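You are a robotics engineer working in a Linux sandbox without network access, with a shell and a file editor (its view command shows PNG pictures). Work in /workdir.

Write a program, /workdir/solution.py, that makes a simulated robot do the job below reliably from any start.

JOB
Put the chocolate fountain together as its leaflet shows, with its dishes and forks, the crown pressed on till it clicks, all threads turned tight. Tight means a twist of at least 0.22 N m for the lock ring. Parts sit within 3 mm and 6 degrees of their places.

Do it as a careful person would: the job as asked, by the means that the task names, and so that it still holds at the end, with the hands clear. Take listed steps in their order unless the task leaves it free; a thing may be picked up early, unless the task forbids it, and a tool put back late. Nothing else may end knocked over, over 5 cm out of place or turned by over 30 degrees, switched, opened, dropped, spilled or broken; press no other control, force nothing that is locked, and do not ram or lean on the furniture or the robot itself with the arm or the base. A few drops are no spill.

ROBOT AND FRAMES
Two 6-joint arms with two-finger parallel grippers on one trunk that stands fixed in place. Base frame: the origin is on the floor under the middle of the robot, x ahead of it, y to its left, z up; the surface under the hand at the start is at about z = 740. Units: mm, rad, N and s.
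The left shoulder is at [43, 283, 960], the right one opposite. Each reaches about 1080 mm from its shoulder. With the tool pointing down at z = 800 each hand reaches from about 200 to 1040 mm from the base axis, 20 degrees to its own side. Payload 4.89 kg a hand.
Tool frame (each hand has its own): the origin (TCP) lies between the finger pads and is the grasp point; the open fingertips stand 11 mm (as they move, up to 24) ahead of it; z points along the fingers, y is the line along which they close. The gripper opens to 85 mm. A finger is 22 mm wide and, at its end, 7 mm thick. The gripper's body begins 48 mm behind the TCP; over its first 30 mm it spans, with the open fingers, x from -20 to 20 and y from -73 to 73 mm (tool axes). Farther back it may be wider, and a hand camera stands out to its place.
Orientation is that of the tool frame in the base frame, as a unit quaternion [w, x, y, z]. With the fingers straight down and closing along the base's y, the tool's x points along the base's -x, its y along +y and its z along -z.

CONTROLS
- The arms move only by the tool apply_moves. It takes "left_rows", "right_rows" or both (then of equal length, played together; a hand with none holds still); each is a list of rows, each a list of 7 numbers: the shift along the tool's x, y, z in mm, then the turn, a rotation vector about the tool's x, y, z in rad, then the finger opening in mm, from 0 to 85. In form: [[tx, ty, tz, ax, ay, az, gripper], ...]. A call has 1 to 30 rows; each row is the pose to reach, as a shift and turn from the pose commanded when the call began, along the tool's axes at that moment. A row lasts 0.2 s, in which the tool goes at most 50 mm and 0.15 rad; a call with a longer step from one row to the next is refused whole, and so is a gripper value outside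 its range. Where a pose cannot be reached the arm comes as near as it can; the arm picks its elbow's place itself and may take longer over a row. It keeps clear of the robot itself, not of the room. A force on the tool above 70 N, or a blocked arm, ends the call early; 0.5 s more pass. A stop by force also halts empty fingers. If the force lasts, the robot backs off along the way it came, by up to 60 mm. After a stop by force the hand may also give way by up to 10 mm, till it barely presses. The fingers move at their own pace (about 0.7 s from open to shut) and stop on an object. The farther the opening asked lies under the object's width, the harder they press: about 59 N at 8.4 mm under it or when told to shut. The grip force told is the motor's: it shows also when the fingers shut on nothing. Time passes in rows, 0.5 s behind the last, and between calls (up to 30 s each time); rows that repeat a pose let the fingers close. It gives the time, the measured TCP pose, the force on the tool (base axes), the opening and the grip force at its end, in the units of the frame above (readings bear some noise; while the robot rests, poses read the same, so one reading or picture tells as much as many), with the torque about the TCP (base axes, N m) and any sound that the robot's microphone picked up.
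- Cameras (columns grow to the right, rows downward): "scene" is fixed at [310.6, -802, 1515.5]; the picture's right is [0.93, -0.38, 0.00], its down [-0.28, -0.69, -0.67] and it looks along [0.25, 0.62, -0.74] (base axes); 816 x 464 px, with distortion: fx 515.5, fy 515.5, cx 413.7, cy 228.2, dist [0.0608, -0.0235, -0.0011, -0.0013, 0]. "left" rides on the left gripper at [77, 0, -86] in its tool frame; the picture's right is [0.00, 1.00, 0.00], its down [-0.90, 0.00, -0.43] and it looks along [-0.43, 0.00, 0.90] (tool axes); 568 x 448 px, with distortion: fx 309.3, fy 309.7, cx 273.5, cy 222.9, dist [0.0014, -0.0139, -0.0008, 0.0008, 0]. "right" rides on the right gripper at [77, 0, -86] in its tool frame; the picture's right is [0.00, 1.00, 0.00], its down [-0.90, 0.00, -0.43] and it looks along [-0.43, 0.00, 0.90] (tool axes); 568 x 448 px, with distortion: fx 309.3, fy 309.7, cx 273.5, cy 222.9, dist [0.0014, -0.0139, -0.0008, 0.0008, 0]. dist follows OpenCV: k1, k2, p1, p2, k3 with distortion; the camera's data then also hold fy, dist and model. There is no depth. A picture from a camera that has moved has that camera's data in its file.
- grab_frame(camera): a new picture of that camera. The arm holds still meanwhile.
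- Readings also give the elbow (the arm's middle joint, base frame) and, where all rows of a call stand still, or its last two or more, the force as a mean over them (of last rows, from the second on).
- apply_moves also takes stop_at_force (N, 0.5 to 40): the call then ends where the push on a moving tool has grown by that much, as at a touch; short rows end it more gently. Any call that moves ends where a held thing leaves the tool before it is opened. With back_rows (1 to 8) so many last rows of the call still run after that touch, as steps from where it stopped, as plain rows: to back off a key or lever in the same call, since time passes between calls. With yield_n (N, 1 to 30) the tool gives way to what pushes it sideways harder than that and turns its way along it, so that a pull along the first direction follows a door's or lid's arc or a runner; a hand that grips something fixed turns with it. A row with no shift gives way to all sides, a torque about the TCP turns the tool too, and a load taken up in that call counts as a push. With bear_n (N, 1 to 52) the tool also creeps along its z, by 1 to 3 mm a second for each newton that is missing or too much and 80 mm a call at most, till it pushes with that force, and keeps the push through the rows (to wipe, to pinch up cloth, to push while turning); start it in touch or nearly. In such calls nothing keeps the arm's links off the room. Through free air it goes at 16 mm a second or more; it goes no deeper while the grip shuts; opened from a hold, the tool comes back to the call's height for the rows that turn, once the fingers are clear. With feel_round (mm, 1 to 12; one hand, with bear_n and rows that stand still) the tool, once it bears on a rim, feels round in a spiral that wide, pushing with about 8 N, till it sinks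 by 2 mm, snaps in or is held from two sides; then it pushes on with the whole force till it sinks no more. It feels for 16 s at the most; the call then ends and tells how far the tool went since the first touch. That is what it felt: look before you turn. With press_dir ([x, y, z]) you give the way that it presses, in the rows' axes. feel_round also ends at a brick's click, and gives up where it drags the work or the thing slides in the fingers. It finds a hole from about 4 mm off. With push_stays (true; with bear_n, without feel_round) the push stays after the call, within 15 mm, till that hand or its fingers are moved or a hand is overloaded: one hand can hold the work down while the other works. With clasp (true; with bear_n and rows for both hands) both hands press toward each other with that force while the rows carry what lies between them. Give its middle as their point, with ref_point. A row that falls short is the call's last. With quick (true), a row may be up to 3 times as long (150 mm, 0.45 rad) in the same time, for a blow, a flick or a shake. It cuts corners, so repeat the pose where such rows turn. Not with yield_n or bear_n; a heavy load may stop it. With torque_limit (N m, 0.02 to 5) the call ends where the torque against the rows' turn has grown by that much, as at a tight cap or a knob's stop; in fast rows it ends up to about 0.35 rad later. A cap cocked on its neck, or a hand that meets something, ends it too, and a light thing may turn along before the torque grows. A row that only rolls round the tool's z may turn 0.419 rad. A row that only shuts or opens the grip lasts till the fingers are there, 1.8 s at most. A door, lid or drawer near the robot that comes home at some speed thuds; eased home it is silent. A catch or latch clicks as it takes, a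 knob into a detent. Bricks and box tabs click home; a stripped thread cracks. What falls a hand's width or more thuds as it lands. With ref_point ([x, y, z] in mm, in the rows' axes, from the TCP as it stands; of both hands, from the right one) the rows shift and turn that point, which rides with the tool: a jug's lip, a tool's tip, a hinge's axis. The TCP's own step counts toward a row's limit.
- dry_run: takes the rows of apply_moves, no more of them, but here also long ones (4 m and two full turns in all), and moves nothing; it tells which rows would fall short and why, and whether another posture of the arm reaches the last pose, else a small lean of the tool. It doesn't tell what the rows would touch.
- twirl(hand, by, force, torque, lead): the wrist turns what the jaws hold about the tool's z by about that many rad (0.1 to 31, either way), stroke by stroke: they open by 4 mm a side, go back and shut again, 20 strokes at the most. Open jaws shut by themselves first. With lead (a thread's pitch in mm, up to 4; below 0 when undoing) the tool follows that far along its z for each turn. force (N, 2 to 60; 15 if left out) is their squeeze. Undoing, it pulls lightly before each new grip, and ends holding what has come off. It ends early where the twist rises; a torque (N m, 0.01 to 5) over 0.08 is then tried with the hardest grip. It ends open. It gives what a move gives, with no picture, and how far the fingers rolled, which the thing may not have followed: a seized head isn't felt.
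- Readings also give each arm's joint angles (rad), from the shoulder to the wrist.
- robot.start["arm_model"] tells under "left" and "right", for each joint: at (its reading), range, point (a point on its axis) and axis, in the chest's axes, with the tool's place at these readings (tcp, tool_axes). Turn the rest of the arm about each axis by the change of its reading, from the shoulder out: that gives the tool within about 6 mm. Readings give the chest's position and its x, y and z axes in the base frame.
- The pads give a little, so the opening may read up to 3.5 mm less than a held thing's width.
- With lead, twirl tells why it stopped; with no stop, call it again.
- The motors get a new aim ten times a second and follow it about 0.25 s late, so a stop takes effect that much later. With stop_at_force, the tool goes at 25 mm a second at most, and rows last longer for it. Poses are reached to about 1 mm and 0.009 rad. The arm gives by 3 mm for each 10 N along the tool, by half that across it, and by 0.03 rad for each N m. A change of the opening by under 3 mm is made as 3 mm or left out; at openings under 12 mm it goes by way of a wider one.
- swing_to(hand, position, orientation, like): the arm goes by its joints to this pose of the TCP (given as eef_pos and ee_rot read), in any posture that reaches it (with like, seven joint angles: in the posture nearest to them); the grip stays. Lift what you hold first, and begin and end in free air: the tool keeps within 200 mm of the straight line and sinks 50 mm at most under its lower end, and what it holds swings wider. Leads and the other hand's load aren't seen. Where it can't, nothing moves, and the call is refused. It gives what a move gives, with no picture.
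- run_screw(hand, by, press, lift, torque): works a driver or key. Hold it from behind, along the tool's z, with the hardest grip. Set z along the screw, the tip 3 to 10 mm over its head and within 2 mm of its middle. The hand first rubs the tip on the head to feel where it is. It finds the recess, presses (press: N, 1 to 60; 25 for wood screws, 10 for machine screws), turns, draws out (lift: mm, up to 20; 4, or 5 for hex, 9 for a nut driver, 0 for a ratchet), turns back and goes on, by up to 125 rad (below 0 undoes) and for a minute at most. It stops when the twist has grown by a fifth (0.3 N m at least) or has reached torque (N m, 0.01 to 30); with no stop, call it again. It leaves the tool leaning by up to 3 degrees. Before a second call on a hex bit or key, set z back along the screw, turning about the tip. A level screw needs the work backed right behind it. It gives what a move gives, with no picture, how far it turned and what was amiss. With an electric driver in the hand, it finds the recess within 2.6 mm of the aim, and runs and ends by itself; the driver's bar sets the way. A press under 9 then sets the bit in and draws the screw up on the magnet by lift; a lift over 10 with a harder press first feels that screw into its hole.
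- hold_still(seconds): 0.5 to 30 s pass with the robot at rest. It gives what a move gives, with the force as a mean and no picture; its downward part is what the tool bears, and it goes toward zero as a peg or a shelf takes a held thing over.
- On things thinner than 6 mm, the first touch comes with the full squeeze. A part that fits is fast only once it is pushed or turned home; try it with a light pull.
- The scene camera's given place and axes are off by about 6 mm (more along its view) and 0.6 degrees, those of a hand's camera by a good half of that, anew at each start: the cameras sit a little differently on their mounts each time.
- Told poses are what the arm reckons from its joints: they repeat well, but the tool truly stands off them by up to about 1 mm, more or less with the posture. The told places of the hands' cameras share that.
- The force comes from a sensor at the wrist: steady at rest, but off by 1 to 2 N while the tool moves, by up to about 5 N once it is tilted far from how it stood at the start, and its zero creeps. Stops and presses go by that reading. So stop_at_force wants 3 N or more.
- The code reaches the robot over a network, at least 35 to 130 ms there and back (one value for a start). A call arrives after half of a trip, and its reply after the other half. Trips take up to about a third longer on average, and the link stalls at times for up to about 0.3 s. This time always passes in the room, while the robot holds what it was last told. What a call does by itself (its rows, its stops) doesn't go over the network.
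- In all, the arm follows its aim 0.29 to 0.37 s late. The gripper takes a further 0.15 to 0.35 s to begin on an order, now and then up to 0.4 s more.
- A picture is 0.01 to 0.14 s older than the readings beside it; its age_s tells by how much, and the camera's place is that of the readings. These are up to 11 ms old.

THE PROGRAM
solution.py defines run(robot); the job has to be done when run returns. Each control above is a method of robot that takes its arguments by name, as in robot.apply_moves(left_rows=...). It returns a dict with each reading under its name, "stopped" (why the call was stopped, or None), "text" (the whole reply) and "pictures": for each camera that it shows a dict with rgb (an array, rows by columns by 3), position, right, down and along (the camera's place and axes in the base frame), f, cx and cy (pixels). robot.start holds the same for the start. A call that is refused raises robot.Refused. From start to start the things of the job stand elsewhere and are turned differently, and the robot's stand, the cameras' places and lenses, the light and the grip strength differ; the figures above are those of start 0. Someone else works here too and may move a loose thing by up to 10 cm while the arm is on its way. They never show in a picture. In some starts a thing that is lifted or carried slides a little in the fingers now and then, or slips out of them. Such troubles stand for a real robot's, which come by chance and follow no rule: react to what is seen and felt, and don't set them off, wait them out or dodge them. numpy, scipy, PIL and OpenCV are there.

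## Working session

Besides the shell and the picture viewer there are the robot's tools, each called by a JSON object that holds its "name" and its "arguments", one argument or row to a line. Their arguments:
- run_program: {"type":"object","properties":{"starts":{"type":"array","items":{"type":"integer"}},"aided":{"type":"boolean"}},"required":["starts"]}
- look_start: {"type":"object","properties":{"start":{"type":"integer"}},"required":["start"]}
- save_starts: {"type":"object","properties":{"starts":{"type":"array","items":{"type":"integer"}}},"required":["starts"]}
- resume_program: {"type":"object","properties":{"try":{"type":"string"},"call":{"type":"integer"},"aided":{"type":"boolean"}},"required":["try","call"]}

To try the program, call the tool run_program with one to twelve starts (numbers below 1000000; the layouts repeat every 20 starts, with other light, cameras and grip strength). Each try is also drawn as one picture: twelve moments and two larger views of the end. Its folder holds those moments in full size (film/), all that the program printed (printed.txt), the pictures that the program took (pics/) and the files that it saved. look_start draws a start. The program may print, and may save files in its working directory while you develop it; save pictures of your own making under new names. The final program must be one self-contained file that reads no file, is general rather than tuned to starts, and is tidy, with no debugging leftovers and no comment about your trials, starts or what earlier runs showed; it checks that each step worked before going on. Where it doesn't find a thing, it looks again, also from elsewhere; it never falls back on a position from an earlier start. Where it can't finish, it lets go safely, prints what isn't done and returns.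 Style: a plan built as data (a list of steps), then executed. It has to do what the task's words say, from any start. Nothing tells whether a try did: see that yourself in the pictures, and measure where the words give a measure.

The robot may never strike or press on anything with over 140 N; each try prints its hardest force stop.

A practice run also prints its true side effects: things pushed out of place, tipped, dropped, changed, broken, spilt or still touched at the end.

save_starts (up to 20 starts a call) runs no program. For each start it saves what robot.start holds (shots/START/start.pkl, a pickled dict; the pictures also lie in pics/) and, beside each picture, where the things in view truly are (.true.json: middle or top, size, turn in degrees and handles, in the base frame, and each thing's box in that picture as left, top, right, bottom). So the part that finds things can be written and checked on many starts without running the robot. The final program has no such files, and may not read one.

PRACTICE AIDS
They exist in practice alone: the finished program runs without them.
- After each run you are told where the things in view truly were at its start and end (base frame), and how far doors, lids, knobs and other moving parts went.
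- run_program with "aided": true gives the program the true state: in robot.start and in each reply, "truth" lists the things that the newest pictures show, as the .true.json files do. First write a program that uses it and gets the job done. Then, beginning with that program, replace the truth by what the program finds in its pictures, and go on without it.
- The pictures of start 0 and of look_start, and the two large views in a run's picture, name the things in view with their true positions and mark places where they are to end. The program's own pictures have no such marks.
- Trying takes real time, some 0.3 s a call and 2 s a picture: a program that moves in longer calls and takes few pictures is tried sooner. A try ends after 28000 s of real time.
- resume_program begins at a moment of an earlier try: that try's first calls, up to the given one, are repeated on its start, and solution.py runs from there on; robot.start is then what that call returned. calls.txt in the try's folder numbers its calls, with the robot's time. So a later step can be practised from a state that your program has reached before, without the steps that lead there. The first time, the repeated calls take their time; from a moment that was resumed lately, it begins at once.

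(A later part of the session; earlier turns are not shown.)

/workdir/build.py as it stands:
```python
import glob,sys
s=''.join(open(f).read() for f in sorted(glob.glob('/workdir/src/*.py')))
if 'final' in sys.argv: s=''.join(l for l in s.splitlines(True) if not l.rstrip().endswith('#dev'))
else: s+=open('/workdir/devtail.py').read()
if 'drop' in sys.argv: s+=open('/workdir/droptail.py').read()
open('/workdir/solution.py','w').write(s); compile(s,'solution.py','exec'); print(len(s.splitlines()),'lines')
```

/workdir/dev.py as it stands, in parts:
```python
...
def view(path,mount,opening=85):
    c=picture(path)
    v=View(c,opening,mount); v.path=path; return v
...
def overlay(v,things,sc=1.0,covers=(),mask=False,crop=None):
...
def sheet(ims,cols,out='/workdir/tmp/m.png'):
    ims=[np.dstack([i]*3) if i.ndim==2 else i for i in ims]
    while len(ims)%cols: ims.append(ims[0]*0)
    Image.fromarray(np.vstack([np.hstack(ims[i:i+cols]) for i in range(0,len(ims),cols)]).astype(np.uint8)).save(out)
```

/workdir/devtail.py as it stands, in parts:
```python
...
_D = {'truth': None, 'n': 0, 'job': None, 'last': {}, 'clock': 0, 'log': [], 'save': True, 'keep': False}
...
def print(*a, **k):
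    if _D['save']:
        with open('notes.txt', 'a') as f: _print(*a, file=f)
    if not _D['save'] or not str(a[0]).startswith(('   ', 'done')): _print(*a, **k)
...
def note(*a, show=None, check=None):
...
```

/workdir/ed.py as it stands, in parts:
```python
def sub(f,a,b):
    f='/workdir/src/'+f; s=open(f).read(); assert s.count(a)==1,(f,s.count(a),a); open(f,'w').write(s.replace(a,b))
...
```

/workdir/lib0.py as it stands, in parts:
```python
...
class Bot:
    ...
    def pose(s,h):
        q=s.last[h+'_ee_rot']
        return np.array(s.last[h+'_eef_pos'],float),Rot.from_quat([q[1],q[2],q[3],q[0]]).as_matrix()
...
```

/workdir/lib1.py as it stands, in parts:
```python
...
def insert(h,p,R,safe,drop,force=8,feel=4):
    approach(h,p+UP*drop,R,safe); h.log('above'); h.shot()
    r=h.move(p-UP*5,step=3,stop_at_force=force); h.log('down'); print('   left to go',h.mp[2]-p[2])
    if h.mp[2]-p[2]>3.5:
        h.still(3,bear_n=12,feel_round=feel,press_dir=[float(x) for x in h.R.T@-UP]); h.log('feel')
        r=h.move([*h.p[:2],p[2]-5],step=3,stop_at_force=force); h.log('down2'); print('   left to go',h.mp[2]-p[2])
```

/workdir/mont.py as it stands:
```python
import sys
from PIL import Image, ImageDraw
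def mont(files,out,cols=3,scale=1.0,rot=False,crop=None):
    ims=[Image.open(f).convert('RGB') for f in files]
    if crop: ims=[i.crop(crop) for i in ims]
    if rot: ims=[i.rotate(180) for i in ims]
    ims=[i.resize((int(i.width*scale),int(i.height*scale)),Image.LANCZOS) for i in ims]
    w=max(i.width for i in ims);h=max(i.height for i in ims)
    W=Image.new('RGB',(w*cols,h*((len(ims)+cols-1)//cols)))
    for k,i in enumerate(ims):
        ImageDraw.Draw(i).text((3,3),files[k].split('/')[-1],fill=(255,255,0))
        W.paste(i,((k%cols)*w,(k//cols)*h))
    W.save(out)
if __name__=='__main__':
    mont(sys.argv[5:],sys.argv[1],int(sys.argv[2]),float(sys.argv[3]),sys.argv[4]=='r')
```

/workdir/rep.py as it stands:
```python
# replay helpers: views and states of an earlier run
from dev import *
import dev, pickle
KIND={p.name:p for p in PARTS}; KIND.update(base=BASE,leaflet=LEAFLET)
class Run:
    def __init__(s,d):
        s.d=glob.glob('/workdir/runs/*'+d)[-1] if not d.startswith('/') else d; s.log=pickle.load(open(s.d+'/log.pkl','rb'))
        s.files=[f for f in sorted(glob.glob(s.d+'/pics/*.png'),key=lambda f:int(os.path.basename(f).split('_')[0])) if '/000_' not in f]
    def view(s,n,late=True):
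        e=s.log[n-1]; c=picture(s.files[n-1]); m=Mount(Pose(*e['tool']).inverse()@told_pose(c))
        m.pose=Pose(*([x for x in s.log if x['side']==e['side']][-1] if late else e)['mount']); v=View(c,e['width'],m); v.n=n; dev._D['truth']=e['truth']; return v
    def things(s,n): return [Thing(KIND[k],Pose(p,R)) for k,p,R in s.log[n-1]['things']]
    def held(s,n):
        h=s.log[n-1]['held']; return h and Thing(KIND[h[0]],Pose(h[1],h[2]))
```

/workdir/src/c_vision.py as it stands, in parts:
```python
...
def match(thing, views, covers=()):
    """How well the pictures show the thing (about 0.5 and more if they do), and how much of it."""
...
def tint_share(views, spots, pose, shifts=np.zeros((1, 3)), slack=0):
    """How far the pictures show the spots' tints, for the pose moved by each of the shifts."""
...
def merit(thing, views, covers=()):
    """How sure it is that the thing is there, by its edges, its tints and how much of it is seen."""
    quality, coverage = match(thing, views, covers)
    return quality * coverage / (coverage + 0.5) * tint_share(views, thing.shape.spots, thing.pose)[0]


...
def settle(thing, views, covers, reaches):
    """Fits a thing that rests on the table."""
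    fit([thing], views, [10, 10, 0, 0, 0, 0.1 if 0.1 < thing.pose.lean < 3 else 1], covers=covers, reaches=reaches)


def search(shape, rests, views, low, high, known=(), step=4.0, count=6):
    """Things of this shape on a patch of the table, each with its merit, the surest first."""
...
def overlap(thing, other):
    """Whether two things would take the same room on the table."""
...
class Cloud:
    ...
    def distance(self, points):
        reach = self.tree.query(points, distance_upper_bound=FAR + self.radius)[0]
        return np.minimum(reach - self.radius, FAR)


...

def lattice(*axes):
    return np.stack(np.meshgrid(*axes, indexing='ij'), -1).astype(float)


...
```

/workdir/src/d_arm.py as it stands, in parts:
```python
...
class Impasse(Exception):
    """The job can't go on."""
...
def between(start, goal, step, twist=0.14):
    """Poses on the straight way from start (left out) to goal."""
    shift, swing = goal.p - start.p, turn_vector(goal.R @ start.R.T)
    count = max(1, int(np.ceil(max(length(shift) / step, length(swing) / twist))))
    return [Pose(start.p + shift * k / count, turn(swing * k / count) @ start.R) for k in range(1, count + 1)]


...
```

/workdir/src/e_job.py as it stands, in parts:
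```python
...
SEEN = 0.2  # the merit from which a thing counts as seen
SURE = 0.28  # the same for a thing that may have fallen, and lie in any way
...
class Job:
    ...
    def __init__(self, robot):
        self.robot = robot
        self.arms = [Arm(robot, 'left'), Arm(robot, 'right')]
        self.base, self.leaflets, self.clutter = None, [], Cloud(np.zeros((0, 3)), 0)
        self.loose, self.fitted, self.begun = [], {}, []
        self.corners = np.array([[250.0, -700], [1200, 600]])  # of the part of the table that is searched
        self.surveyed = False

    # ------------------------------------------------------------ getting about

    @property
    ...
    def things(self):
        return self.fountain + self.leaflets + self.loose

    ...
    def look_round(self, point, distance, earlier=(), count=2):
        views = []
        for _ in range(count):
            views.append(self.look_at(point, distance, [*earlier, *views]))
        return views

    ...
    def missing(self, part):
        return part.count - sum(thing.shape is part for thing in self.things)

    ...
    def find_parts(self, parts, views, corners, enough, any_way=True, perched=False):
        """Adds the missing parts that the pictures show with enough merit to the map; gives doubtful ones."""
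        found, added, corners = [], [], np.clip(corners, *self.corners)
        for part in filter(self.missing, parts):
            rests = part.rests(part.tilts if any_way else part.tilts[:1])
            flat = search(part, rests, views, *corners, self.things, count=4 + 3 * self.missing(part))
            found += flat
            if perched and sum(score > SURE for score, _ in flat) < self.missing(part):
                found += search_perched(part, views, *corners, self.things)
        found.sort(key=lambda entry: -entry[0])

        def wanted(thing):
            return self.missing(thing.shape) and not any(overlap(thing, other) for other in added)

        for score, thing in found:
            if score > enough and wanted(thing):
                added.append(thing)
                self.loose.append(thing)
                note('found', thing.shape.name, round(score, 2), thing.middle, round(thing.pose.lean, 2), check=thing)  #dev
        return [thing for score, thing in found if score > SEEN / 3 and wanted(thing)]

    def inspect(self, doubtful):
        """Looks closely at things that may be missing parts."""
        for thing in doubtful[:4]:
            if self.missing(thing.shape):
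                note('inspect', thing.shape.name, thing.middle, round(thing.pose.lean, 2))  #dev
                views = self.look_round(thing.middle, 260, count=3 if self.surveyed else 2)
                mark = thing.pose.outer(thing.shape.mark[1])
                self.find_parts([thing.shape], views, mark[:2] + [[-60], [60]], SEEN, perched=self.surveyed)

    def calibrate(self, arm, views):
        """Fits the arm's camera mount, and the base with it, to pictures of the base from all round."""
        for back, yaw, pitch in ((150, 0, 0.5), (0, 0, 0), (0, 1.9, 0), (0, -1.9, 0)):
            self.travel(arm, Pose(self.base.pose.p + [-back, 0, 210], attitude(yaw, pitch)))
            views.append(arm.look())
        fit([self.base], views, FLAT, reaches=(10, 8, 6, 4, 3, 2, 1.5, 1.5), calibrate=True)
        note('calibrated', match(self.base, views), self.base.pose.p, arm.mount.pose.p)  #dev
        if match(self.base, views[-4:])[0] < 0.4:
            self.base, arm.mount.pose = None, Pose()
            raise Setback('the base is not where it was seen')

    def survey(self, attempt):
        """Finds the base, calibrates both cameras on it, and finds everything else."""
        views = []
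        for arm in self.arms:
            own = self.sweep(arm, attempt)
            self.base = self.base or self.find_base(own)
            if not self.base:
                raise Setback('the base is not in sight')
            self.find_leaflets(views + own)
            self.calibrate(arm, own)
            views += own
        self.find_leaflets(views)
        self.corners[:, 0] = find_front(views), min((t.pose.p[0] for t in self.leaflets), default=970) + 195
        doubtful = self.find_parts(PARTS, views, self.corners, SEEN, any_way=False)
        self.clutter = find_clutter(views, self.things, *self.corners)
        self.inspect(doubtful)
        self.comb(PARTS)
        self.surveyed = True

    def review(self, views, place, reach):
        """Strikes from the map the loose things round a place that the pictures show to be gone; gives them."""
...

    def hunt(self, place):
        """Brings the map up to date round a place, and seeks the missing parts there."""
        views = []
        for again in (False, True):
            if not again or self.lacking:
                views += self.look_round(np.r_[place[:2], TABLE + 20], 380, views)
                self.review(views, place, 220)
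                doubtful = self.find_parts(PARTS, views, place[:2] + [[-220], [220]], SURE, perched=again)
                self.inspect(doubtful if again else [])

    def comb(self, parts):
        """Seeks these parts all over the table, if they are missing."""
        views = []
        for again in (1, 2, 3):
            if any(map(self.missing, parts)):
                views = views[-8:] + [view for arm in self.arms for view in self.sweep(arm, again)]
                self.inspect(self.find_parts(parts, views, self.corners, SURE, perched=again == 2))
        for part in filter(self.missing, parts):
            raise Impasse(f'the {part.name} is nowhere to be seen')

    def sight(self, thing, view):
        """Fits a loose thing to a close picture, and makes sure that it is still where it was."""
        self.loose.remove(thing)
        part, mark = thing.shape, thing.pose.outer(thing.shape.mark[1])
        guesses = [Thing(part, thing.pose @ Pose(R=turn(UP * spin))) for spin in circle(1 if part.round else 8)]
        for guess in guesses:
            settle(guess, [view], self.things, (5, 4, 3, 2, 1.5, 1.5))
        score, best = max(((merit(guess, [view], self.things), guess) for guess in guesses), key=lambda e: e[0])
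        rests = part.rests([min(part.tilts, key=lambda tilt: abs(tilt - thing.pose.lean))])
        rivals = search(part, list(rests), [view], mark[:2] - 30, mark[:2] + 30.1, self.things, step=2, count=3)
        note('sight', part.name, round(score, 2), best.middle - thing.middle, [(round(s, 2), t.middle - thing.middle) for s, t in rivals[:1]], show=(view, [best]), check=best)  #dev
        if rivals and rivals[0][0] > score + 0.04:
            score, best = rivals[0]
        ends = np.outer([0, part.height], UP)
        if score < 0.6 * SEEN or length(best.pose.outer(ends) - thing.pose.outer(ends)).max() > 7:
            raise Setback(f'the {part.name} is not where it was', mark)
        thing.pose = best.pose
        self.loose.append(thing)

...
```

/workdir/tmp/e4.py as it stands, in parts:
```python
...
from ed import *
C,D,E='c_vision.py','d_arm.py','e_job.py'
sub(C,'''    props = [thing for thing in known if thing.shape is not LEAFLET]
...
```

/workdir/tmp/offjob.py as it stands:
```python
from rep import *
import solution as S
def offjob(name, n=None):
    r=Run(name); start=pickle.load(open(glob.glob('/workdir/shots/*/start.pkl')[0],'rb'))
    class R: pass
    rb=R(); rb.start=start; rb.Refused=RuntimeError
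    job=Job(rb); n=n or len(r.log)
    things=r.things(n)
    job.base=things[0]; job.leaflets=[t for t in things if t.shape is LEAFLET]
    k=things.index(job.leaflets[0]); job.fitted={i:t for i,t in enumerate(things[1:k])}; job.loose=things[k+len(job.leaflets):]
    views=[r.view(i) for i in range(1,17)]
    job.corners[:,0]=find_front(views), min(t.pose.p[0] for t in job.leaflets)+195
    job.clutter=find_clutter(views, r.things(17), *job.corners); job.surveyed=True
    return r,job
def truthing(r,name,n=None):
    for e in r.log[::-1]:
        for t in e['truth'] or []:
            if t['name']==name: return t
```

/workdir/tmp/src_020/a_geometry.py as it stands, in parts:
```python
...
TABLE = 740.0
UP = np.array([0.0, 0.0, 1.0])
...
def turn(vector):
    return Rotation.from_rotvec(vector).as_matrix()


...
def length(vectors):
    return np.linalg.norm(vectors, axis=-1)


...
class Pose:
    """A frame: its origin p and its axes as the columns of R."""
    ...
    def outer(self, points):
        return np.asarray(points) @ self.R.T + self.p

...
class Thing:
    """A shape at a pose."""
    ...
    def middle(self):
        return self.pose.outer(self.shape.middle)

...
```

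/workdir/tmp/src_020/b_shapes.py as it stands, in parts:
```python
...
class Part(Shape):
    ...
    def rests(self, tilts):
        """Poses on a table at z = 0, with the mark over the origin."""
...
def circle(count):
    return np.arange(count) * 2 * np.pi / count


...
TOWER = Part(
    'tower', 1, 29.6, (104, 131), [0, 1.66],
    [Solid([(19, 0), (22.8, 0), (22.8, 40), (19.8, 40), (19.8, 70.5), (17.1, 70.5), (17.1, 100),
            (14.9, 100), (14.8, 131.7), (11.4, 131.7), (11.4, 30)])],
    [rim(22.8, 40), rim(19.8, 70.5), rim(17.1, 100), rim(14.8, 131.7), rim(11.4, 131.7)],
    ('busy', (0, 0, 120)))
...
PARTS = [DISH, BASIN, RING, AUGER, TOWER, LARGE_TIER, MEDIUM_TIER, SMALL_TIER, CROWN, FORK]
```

```bash
cd /workdir; for s in 312 304; do echo == $s; awk '/DROP tower/{f=1} f{print; n++} n>45{exit}' runs/023_start$s/notes.txt | grep -v TOOLDIFF | cut -c1-170; done; grep -E "fork|DROP|LANDED" runs/023_start314/notes.txt | grep -E "check|done|DROP|LANDED" | cut -c1-170; python3 mont.py tmp/m1.png 2 0.8 n $(ls runs/023_start312/film/11*) $(ls runs/023_start304/film/11*) $(ls runs/023_start314/film/11*)
```

```text
== 312
    DROP tower row 0 of 12 at [797.8 187.3 990.5] from [844.4 253.6 805.8] base [688.4  32.  740. ]
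  the tower slipped out of the fingers
    LANDED tower [([835.0, 340.0, 761.0], 95)] #45
    check auger 0.24 1.0 [ 0.   0.7 -0.1] 0.4 | err [ 0.2  1.1 -0.1] tilt 0 0.4 #45
    inspect tower [846.2 347.1 760.5] 1.66
    inspect tower [840.8 315.3 760.5] 1.66
    inspect tower [882.7 288.9 773.8] 1.78
    inspect tower [782.5  82.7 811.5] 2.01
    inspect tower [763.9 529.7 760.5] 1.66
    inspect tower [1084.   225.1  760.5] 1.66
    inspect tower [1100.1  228.8  760.5] 1.66
    inspect tower [1189.2  200.5  760.5] 1.66
  there is no free place to look from
    inspect tower [768.  531.4 760.5] 1.66
    inspect tower [1084.3  225.2  760.5] 1.66
    inspect tower [1186.3  199.9  760.5] 1.66
  there is no free place to look from
    inspect tower [763.9 529.2 760.5] 1.66
    inspect tower [1083.6  225.1  760.5] 1.66
    inspect tower [1187.4  200.1  760.5] 1.66
  there is no free place to look from
    inspect tower [767.4 530.9 760.5] 1.66
    inspect tower [1084.2  225.3  760.5] 1.66
    inspect tower [ 791.3 -628.4  760.5] 1.66
    inspect tower [1187.   200.1  760.5] 1.66
  there is no free place to look from
    inspect tower [763.7 529.6 760.5] 1.66
== 304
    DROP tower row 0 of 14 at [807.8 211.2 979.2] from [880.  261.1 805.8] base [592.9  61.8 740. ]
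  the tower slipped out of the fingers
    LANDED tower [([987.0, 195.0, 761.0], 92)] #51
    inspect tower [949.1 156.2 965. ] 2.4
    inspect tower [610.4 410.9 809.3] 0.33
    inspect tower [933.5 -49.7 928.3] 1.74
    inspect tower [508.6 -13.1 840.1] 1.73
    inspect tower [ 330.2 -582.3  760.5] 1.66
    inspect tower [735.6 522.  760.5] 1.66
    inspect tower [588.3 506.8 760.5] 1.66
    inspect tower [694.7 489.1 760.5] 1.66
    inspect tower [595.8 501.7 760.5] 1.66
    inspect tower [848.7 596.8 810. ] 0.48
    inspect tower [868.6 603.2 810.2] 0.35
    inspect tower [595.6 540.1 760.5] 1.66
    inspect tower [595.9 501.8 760.5] 1.66
    inspect tower [ 276.  -581.4  760.5] 1.66
    inspect tower [856.1 650.2 760.5] 1.66
    inspect tower [ 700.9 -581.3  760.5] 1.66
Stopped: the tower is nowhere to be seen. Not done: tower over the auger; large tier onto the tower; medium tier onto the tower; small tier onto the tower; crown onto the
    DROP auger row 1 of 10 at [703.2 121.5 961.8] from [757.1 230.4 797. ] base [650.   13.3 740. ]
    LANDED auger [([724.0, 158.0, 797.0], 0)] #37
    DROP tower row 1 of 12 at [ 762.7  131.1 1011.3] from [838.5 210.2 805.8] base [650.   12.6 740. ]
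    LANDED tower [([776.0, 298.0, 761.0], 95)] #50
    DROP crown row 0 of 17 at [ 848.6 -300.8  867.8] from [ 906.5 -379.   752.4] base [649.9  13.3 740. ]
    LANDED crown [([897.0, -358.0, 752.0], 0)] #77
    check fork 0.47 0.74 [ 0.6 -1.2 -0.8] 0.5 | err [ 0.1 -0.2 -0.8] tilt 0 0.5 #87
done: fork 1 into its holder
    check fork 0.48 0.74 [ 1.4 -0.5 -0.7] 0.3 | err [ 0.1  0.2 -0.7] tilt 0 0.3 #91
done: fork 2 into its holder
    check fork 0.57 0.73 [ 1.4  0.6 -0.7] 0.4 | err [-0.   0.2 -0.7] tilt 0 0.4 #95
done: fork 3 into its holder
    check fork 0.45 0.74 [ 1.8  0.5 -0.5] 0.6 | err [-0.7  0.  -0.5] tilt 0 0.6 #99
done: fork 4 into its holder
    check fork 0.47 1.37 [-0.4 -0.9 -0.8] 0.7 | err [-0.6 -0.6 -0.8] tilt 0 0.7 #101
    check fork 0.4 1.27 [ 1.1  0.7 -0.9] 0.1 | err [-0.2  0.4 -0.9] tilt 0 0.1 #101
    check fork 0.48 1.22 [ 0.9  0.2 -0.1] 0.1 | err [-0.6 -0.3 -0.1] tilt 0 0.1 #101
    check fork 0.41 1.13 [ 1.7  0.4 -0.4] 0.5 | err [-0.8 -0.  -0.4] tilt 0 0.5 #101
```

View /workdir/tmp/m1.png

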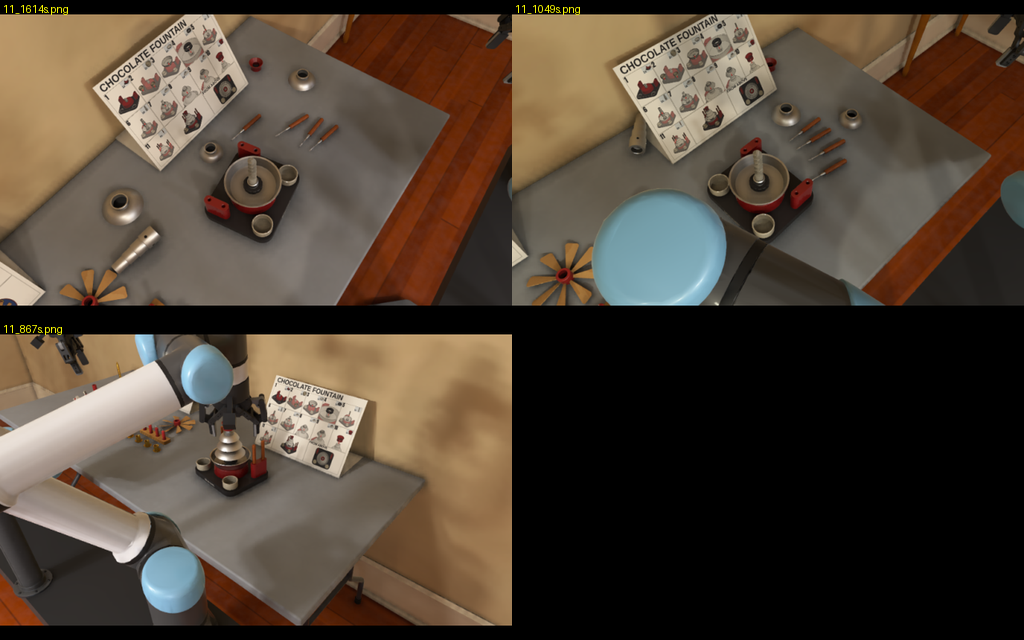

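```bash
cd /workdir && python3 build.py && cat > tmp/t33.py <<'EOF'
from offjob import *
import dev; dev._D['save']=False
r=Run('023_start312'); things=r.things(50)
t=truthing(r,'steel tower'); print(t)
c=np.array(t['centre'][:2])
ims=[]
for ns in ((46,47),(46,47,48,49),(50,51,52),(53,54,55)):
    views=[r.view(i) for i in ns]; t0=time.time()
    f=search(TOWER,TOWER.rests(TOWER.tilts),views,c-120,c+120,things,count=7)
    print(ns,round(time.time()-t0),[(round(s,2),t.middle,round(t.pose.heading,2)) for s,t in f[:4]])
    # brute force near the truth
    best=[]
    for h in circle(36):
        p=Pose(R=turn(UP*h)@turn([0,1.66,0])); th=Thing(TOWER,p); th.pose=p+(np.array([*c,760.5])-th.middle)
        settle(th,views,things,(5,3,3,2,1.5)); best.append((merit(th,views,things),th))
    s,th=max(best,key=lambda e:e[0]); print('   true',round(s,2),th.middle,round(th.pose.heading,2),match(th,views,things),[round(float(tint_share([v],[TOWER.mark],th.pose,slack=27)[0]),2) for v in views])
    ims+=[overlay(v,[th],2,crop=400) for v in views[-2:]]
sheet(ims,4)
EOF
cd tmp && ../py t33.py
```

```text
1846 lines
{'name': 'steel tower', 'centre': [835.0, 340.0, 761.0], 'size': [46.0, 46.0, 132.0], 'yaw': 120.0, 'tilt': 95, 'foot_top_z': [731.0, 790.0]}
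(46, 47) 2 [(0.26, array([835.7, 340. , 760.5]), 1.45), (0.15, array([833.6, 367.1, 760.5]), 1.42), (0.13, array([765.1, 475.8, 760.5]), -0.79), (0.12, array([834.2, 314. , 760.5]), -1.58)]
   true 0.26 [835.8 340.1 760.5] 1.45 (0.3204991603827898, 2.0) [1.0, 1.0]
(46, 47, 48, 49) 3 [(0.27, array([835.9, 339.9, 760.5]), 1.45), (0.13, array([743.7, 497.7, 760.5]), -0.83), (0.12, array([762. , 473.1, 760.5]), -0.72), (0.11, array([841.2, 315.8, 760.5]), -1.81)]
   true 0.27 [835.9 339.9 760.5] 1.45 (0.30864553334691175, 3.6554621848739495) [1.0, 1.0, 0.0, 1.0]
(50, 51, 52) 3 [(0.24, array([836. , 339.9, 760.5]), 1.45), (0.1, array([835.7, 310.1, 760.5]), 1.48), (0.08, array([875.1, 497.1, 760.5]), -1.2), (0.08, array([662.5, 434.9, 760.5]), -0.27)]
   true 0.24 [836.  339.9 760.5] 1.45 (0.28058677116164144, 3.0) [1.0, 1.0, 1.0]
(53, 54, 55) 3 [(0.26, array([835.9, 340. , 760.5]), 1.45), (0.12, array([738.4, 491.6, 760.5]), -0.84), (0.12, array([765. , 485. , 760.5]), -0.63), (0.1, array([931.2, 487.4, 760.5]), -2.41)]
   true 0.26 [835.9 339.9 760.5] 1.45 (0.3043487209303189, 3.0) [1.0, 1.0, 1.0]
```

View /workdir/tmp/m.png

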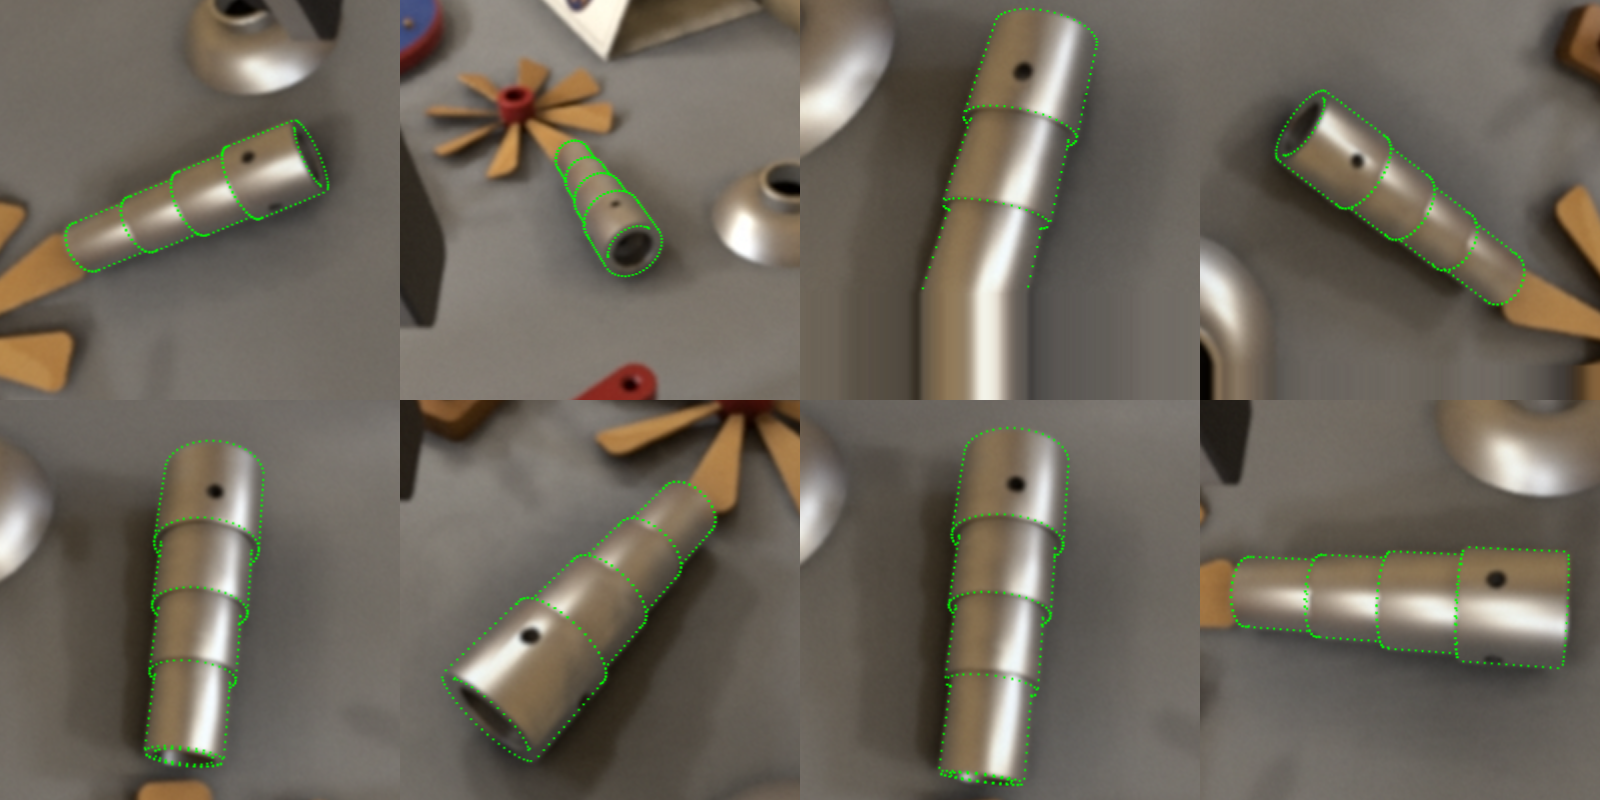

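```bash
cd /workdir && cat > tmp/t34.py <<'EOF'
from offjob import *
import dev; dev._D['save']=False
r,job=offjob('023_start312',50); things=job.things
c=np.array([835.8,340.1,760.5]); p=Pose(R=turn(UP*1.45)@turn([0,1.66,0])); th=Thing(TOWER,p); th.pose=p+(c-th.middle)
for n in range(50,90): print(n,r.log[n-1]['side'],r.log[n-1]['tool'][0].round())
first=[n for n in range(56,90) if abs(r.log[n-1]['tool'][0][2]-1080)<2][0]
views=[r.view(i) for i in range(first,first+8)]
print(first,[ (np.round(match(th,[v],things),2), round(float(tint_share([v],[TOWER.mark],th.pose,slack=27)[0]),2)) for v in views], merit(th,views,things))
t0=time.time()
f=search(TOWER,TOWER.rests(TOWER.tilts),views,*job.corners,things,count=7)
print(round(time.time()-t0),[(round(s,2),t.middle,round(t.pose.heading,2),round((job.clutter.distance(t.pose.outer(TOWER.hull))<0).mean(),2)) for s,t in f])
sheet([overlay(v,[th],1) for v in views[:4]],2)
EOF
cd tmp && ../py t34.py
```

```text
50 left [804. 322. 904.]
51 left [847. 398. 904.]
52 left [873. 303. 904.]
53 left [842. 311. 913.]
54 left [842. 366. 904.]
55 left [791. 315. 904.]
56 left [833. 288. 917.]
57 left [883. 339. 917.]
58 left [884. 239. 917.]
59 left [783. 174. 934.]
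60 left [740.  57. 956.]
61 left [705. 128. 934.]
62 left [ 420.  213. 1081.]
63 left [ 671.  213. 1080.]
64 left [ 670.  -58. 1080.]
65 left [ 420.  -58. 1081.]
66 right [ 420. -508. 1080.]
67 right [ 670. -507. 1078.]
68 right [ 670. -208. 1079.]
69 right [ 420. -209. 1080.]
70 left [714. 530. 904.]
71 left [790. 486. 904.]
72 left [764. 581. 904.]
73 left [994. 225. 882.]
74 left [1006.  271.  883.]
75 left [993. 225. 883.]
76 left [1010.  229.  883.]
77 left [1022.  275.  883.]
78 left [1010.  228.  883.]
79 left [ 420.  212. 1080.]
80 left [ 671.  213. 1080.]
81 left [ 670.  -58. 1080.]
82 left [ 420.  -58. 1080.]
83 right [ 420. -508. 1080.]
84 right [ 670. -508. 1079.]
85 right [ 670. -208. 1080.]
86 right [ 420. -208. 1080.]
87 left [719. 531. 904.]
88 left [795. 488. 904.]
89 left [769. 582. 905.]
62 [(array([0.2, 0.7]), 1.0), (array([0.3, 1. ]), 1.0), (array([0., 0.]), 0.0), (array([0., 0.]), 0.0), (array([0., 0.]), 0.0), (array([0., 0.]), 0.0), (array([0., 0.]), 0.0), (array([0., 0.]), 0.0)] 0.16882961188812173
37 [(0.21, array([763.9, 529.7, 760.5]), -1.22, 0.13), (0.19, array([1084. ,  225.1,  760.5]), -1.33, 0.0), (0.18, array([1100.1,  228.8,  760.5]), -1.34, 0.0), (0.18, array([1189.2,  200.5,  760.5]), -2.85, 0.0), (0.15, array([698.5, 453.8, 760.5]), -1.58, 0.7), (0.12, array([788.1, 540.8, 760.5]), -1.51, 0.13)]
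```

```bash
cd /workdir && cat > tmp/e5.py <<'EOF'
import sys; sys.path.insert(0,'/workdir')
from ed import *
C,D,E='c_vision.py','d_arm.py','e_job.py'
sub(E,'''        self.surveyed = False

''','''        self.surveyed = False
        self.trail = np.array([600.0, 0, TABLE])  # where a part was last sought

''')
sub(E,'''        def wanted(thing):
            return self.missing(thing.shape) and not any(overlap(thing, other) for other in added)
''','''        def wanted(thing):
            return (self.missing(thing.shape) and thing.middle[0] < self.corners[1, 0] - 20
                    and not any(overlap(thing, other) for other in added))
''')
between(E,"    def inspect(self, doubtful):","    def calibrate(",'''    def inspect(self, doubtful, perched=False):
        """Looks closely at things that may be missing parts."""
        for thing in doubtful:
            if self.missing(thing.shape):
                note('inspect', thing.shape.name, thing.middle, round(thing.pose.lean, 2))  #dev
                views = self.look_round(thing.middle, 260, count=3)
                patch = around(thing.middle, thing.shape.reach + 30)
                self.find_parts([thing.shape], views, patch, SEEN, perched=perched)

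''')
sub(E,"        self.inspect(doubtful)\n        self.comb(PARTS)","        self.inspect(doubtful[:4])\n        self.comb(PARTS)")
between(E,"    def hunt(self, place):","    def sight(self, thing, view):",'''    def hunt(self, place):
        """Brings the map up to date round a place, and seeks the missing parts there."""
        views, self.trail = [], np.r_[place[:2], TABLE + 20]
        for again in (False, True):
            if not again or self.lacking:
                views += self.look_round(self.trail, 380, views)
                self.review(views, place, 220)
                doubtful = self.find_parts(PARTS, views, around(place, 240), SURE, perched=again)
                self.inspect(doubtful[:3] if again else doubtful[:1], perched=again)

    def comb(self, parts):
        """Seeks these parts patch by patch all over the table, if they are missing."""
        (near, right), (far, left) = self.corners
        places = lattice(np.linspace(near + 110, far - 150, 3), np.linspace(right + 130, left - 130, 5), [TABLE + 20])
        for place in sorted(places.reshape(-1, 3), key=lambda place: length(place - self.trail)):
            if any(map(self.missing, parts)):
                self.inspect(self.find_parts(parts, self.look_round(place, 380), around(place, 180), SURE)[:1])
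        for part in filter(self.missing, parts):
            raise Impasse(f'the {part.name} is nowhere to be seen')

''')
sub(E,"if score > SEEN / 3 and wanted(thing)]","if score > SEEN / 2 and wanted(thing)]")
sub(E,"[view], mark[:2] - 30, mark[:2] + 30.1, self.things","[view], *around(mark, 30), self.things")
sub(C,'''def lattice(*axes):
''','''def around(point, reach):
    """The corners of a square patch of the table."""
    return point[:2] + np.array([[-reach], [reach + 0.1]])


def lattice(*axes):
''')
EOF
python3 tmp/e5.py && grep -n "again" src/e_job.py | head -20; grep -h "inspect" runs/018*/notes.txt runs/017*/notes.txt | head
```

```text
101:    def sweep(self, arm, again=0):
102:        """Pictures of the arm's half of the table from high above; from other places each time again."""
106:            yaw = (0, -0.6, 0.6)[again % 3]
108:            self.travel(arm, Pose([x - 30 * again, y + 130 * yaw, 1080], attitude(yaw, pitch + 0.05 * again)))
210:        for again in (False, True):
211:            if not again or self.lacking:
214:                doubtful = self.find_parts(PARTS, views, around(place, 240), SURE, perched=again)
215:                self.inspect(doubtful[:3] if again else doubtful[:1], perched=again)
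622:    """Does one step, trying again after setbacks; gives the reason if it can't be done."""
    inspect auger [901.8  18.9 797. ]
    inspect tower [1075.9   95.9  805.9]
    inspect auger [895.9 103.9 797. ]
    inspect auger [822.6  75.9 797. ]
    inspect auger [731.2 189.7 797. ]
    inspect auger [902.  19. 797.]
    inspect tower [1075.9   97.3  805.9]
    inspect auger [895.4 105.4 797. ]
```

```bash
cd /workdir && grep -l "inspect" runs/018*/notes.txt runs/017*/notes.txt; f=$(grep -l "inspect" runs/018*/notes.txt runs/017*/notes.txt | head -1); grep -v TOOLDIFF $f | head -50 | cut -c1-160; grep -h "found \(auger\|tower\)" runs/01[78]*/notes.txt | awk '{print $2,$3}' | sort | uniq -c | head -40
```

```text
runs/018_start301/notes.txt
runs/018_start307/notes.txt
runs/018_start308/notes.txt
runs/017_start215/notes.txt
runs/017_start221/notes.txt
runs/017_start227/notes.txt
    base [0.44, 0.09, 0.05, 0.02]
    leaflet 0.4 [ 943.8 -111.   740. ] True
    leaflet 0.28 [948.2 705.8 740. ] True
    leaflet 0.22 [ 946.1 -244.7  740. ] False
    leaflet 0.21 [1086.8 -206.3  740. ] False
    leaflet 0.13 [940.3  53.5 740. ] False
    leaflet 0.06 [1125.9  121.2  740. ] False
    calibrated (0.6448969217811238, 6.157914015907485) [613.2 -15.6 740. ] [ 0.4 -0.2  1.9]
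    leaflet 0.44 [ 942.6 -111.3  740. ] True
    leaflet 0.35 [947.9 704.3 740. ] True
    leaflet 0.21 [938.8  58.4 740. ] False
    leaflet 0.16 [ 951.3 -239.9  740. ] False
    leaflet 0.12 [1083.4  -80.7  740. ] False
    leaflet 0.06 [1130.7  128.4  740. ] False
    calibrated (0.6430592953247359, 5.751276819156232) [613.9 -16.  740. ] [-2.6  2.2  5.5]
    leaflet 0.52 [ 942.9 -112.   740. ] True
    leaflet 0.38 [948.4 703.5 740. ] True
    leaflet 0.25 [939.3  57.7 740. ] False
    leaflet 0.22 [ 946.2 -241.   740. ] False
    leaflet 0.16 [1085.1  -85.4  740. ] False
    leaflet 0.06 [1124.8  130.6  740. ] False
    found lock ring 0.53 [ 797.9 -469.6  746.7] 0.0
    found dish 0.48 [ 706.6 -503.8  757.5] 0.0
    found dish 0.48 [ 524.8 -447.3  757.5] 0.0
    found crown 0.46 [ 683.4 -380.2  752.4] 0.0
    found basin 0.45 [733.5 207.8 755.7] 0.0
    found medium tier 0.44 [ 849.5 -212.6  756. ] 0.0
    found large tier 0.42 [928.6 213.4 757. ] 0.0
    found fork 0.36 [ 724.  -234.   746.3] 1.57
    found fork 0.35 [ 686.4 -262.8  746.3] 1.57
    found fork 0.35 [ 763.1 -259.5  746.3] 1.57
    found fork 0.33 [ 587.5 -242.7  746.3] 1.57
    found tower 0.32 [808.7  -2.7 805.8] 0.0
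    found small tier 0.31 [1006.7 -446.9  755. ] 0.0
    inspect auger [901.8  18.9 797. ]
    found auger 0.28 [901.9  18.5 797. ] 0.0
done: find the base and the parts
    choice 0.11 right [ 706.6 -503.8  757.5] [-0.3  0.  -0. ]
    sight dish 0.45 [ 0.4  0.2 -0. ] [(0.46, array([ 0.4,  0.2, -0. ]))] #19
    sight dish 0.4 [-0.1  0.3 -0. ] [(0.41, array([-0.1,  0.3, -0. ]))] #20
    grip 55.5 [-0.2 -0.5  1.2]
    load [0.58, 0.56, 0.54, 0.48, 0.49] moved [-0.3 -0.1 -0.1] [ 0.1 -0.4  0. ] #21
    fountain 0.62 0.24 [-0.4  0.4  0. ] 0.3
    said t=127 [707.2  37.4 790.8] w 55.2 F [0.1, -0.2, 1.7] ['stopped in row 8 (right hand): the force on the tool changed by as much as was asked; ']
    down [ 0.5 -0.2 -0.1]
    down [ 0.5 -0.2 -0.1]
    check dish 0.7 1.0 [ 0.5 -0.  -0.5] 0.4 #22
done: dish 1 into its well
    choice 0.1 right [ 524.8 -447.3  757.5] [-0.3  0.  -0. ]
    sight dish 0.46 [ 0.2  0.5 -0. ] [(0.47, array([ 0.2,  0.5, -0. ]))] #23
      1 auger 0.2
      4 auger 0.21
      1 auger 0.22
      2 auger 0.23
      4 auger 0.24
      3 auger 0.25
      1 auger 0.26
      1 auger 0.27
      2 auger 0.28
      1 auger 0.3
      1 tower 0.23
      1 tower 0.25
      1 tower 0.26
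      1 tower 0.27
      6 tower 0.28
      3 tower 0.29
      3 tower 0.3
      1 tower 0.31
      3 tower 0.32
```

```bash
cd /workdir && python3 build.py && cp -r src tmp/src_024
```

```text
1853 lines
```

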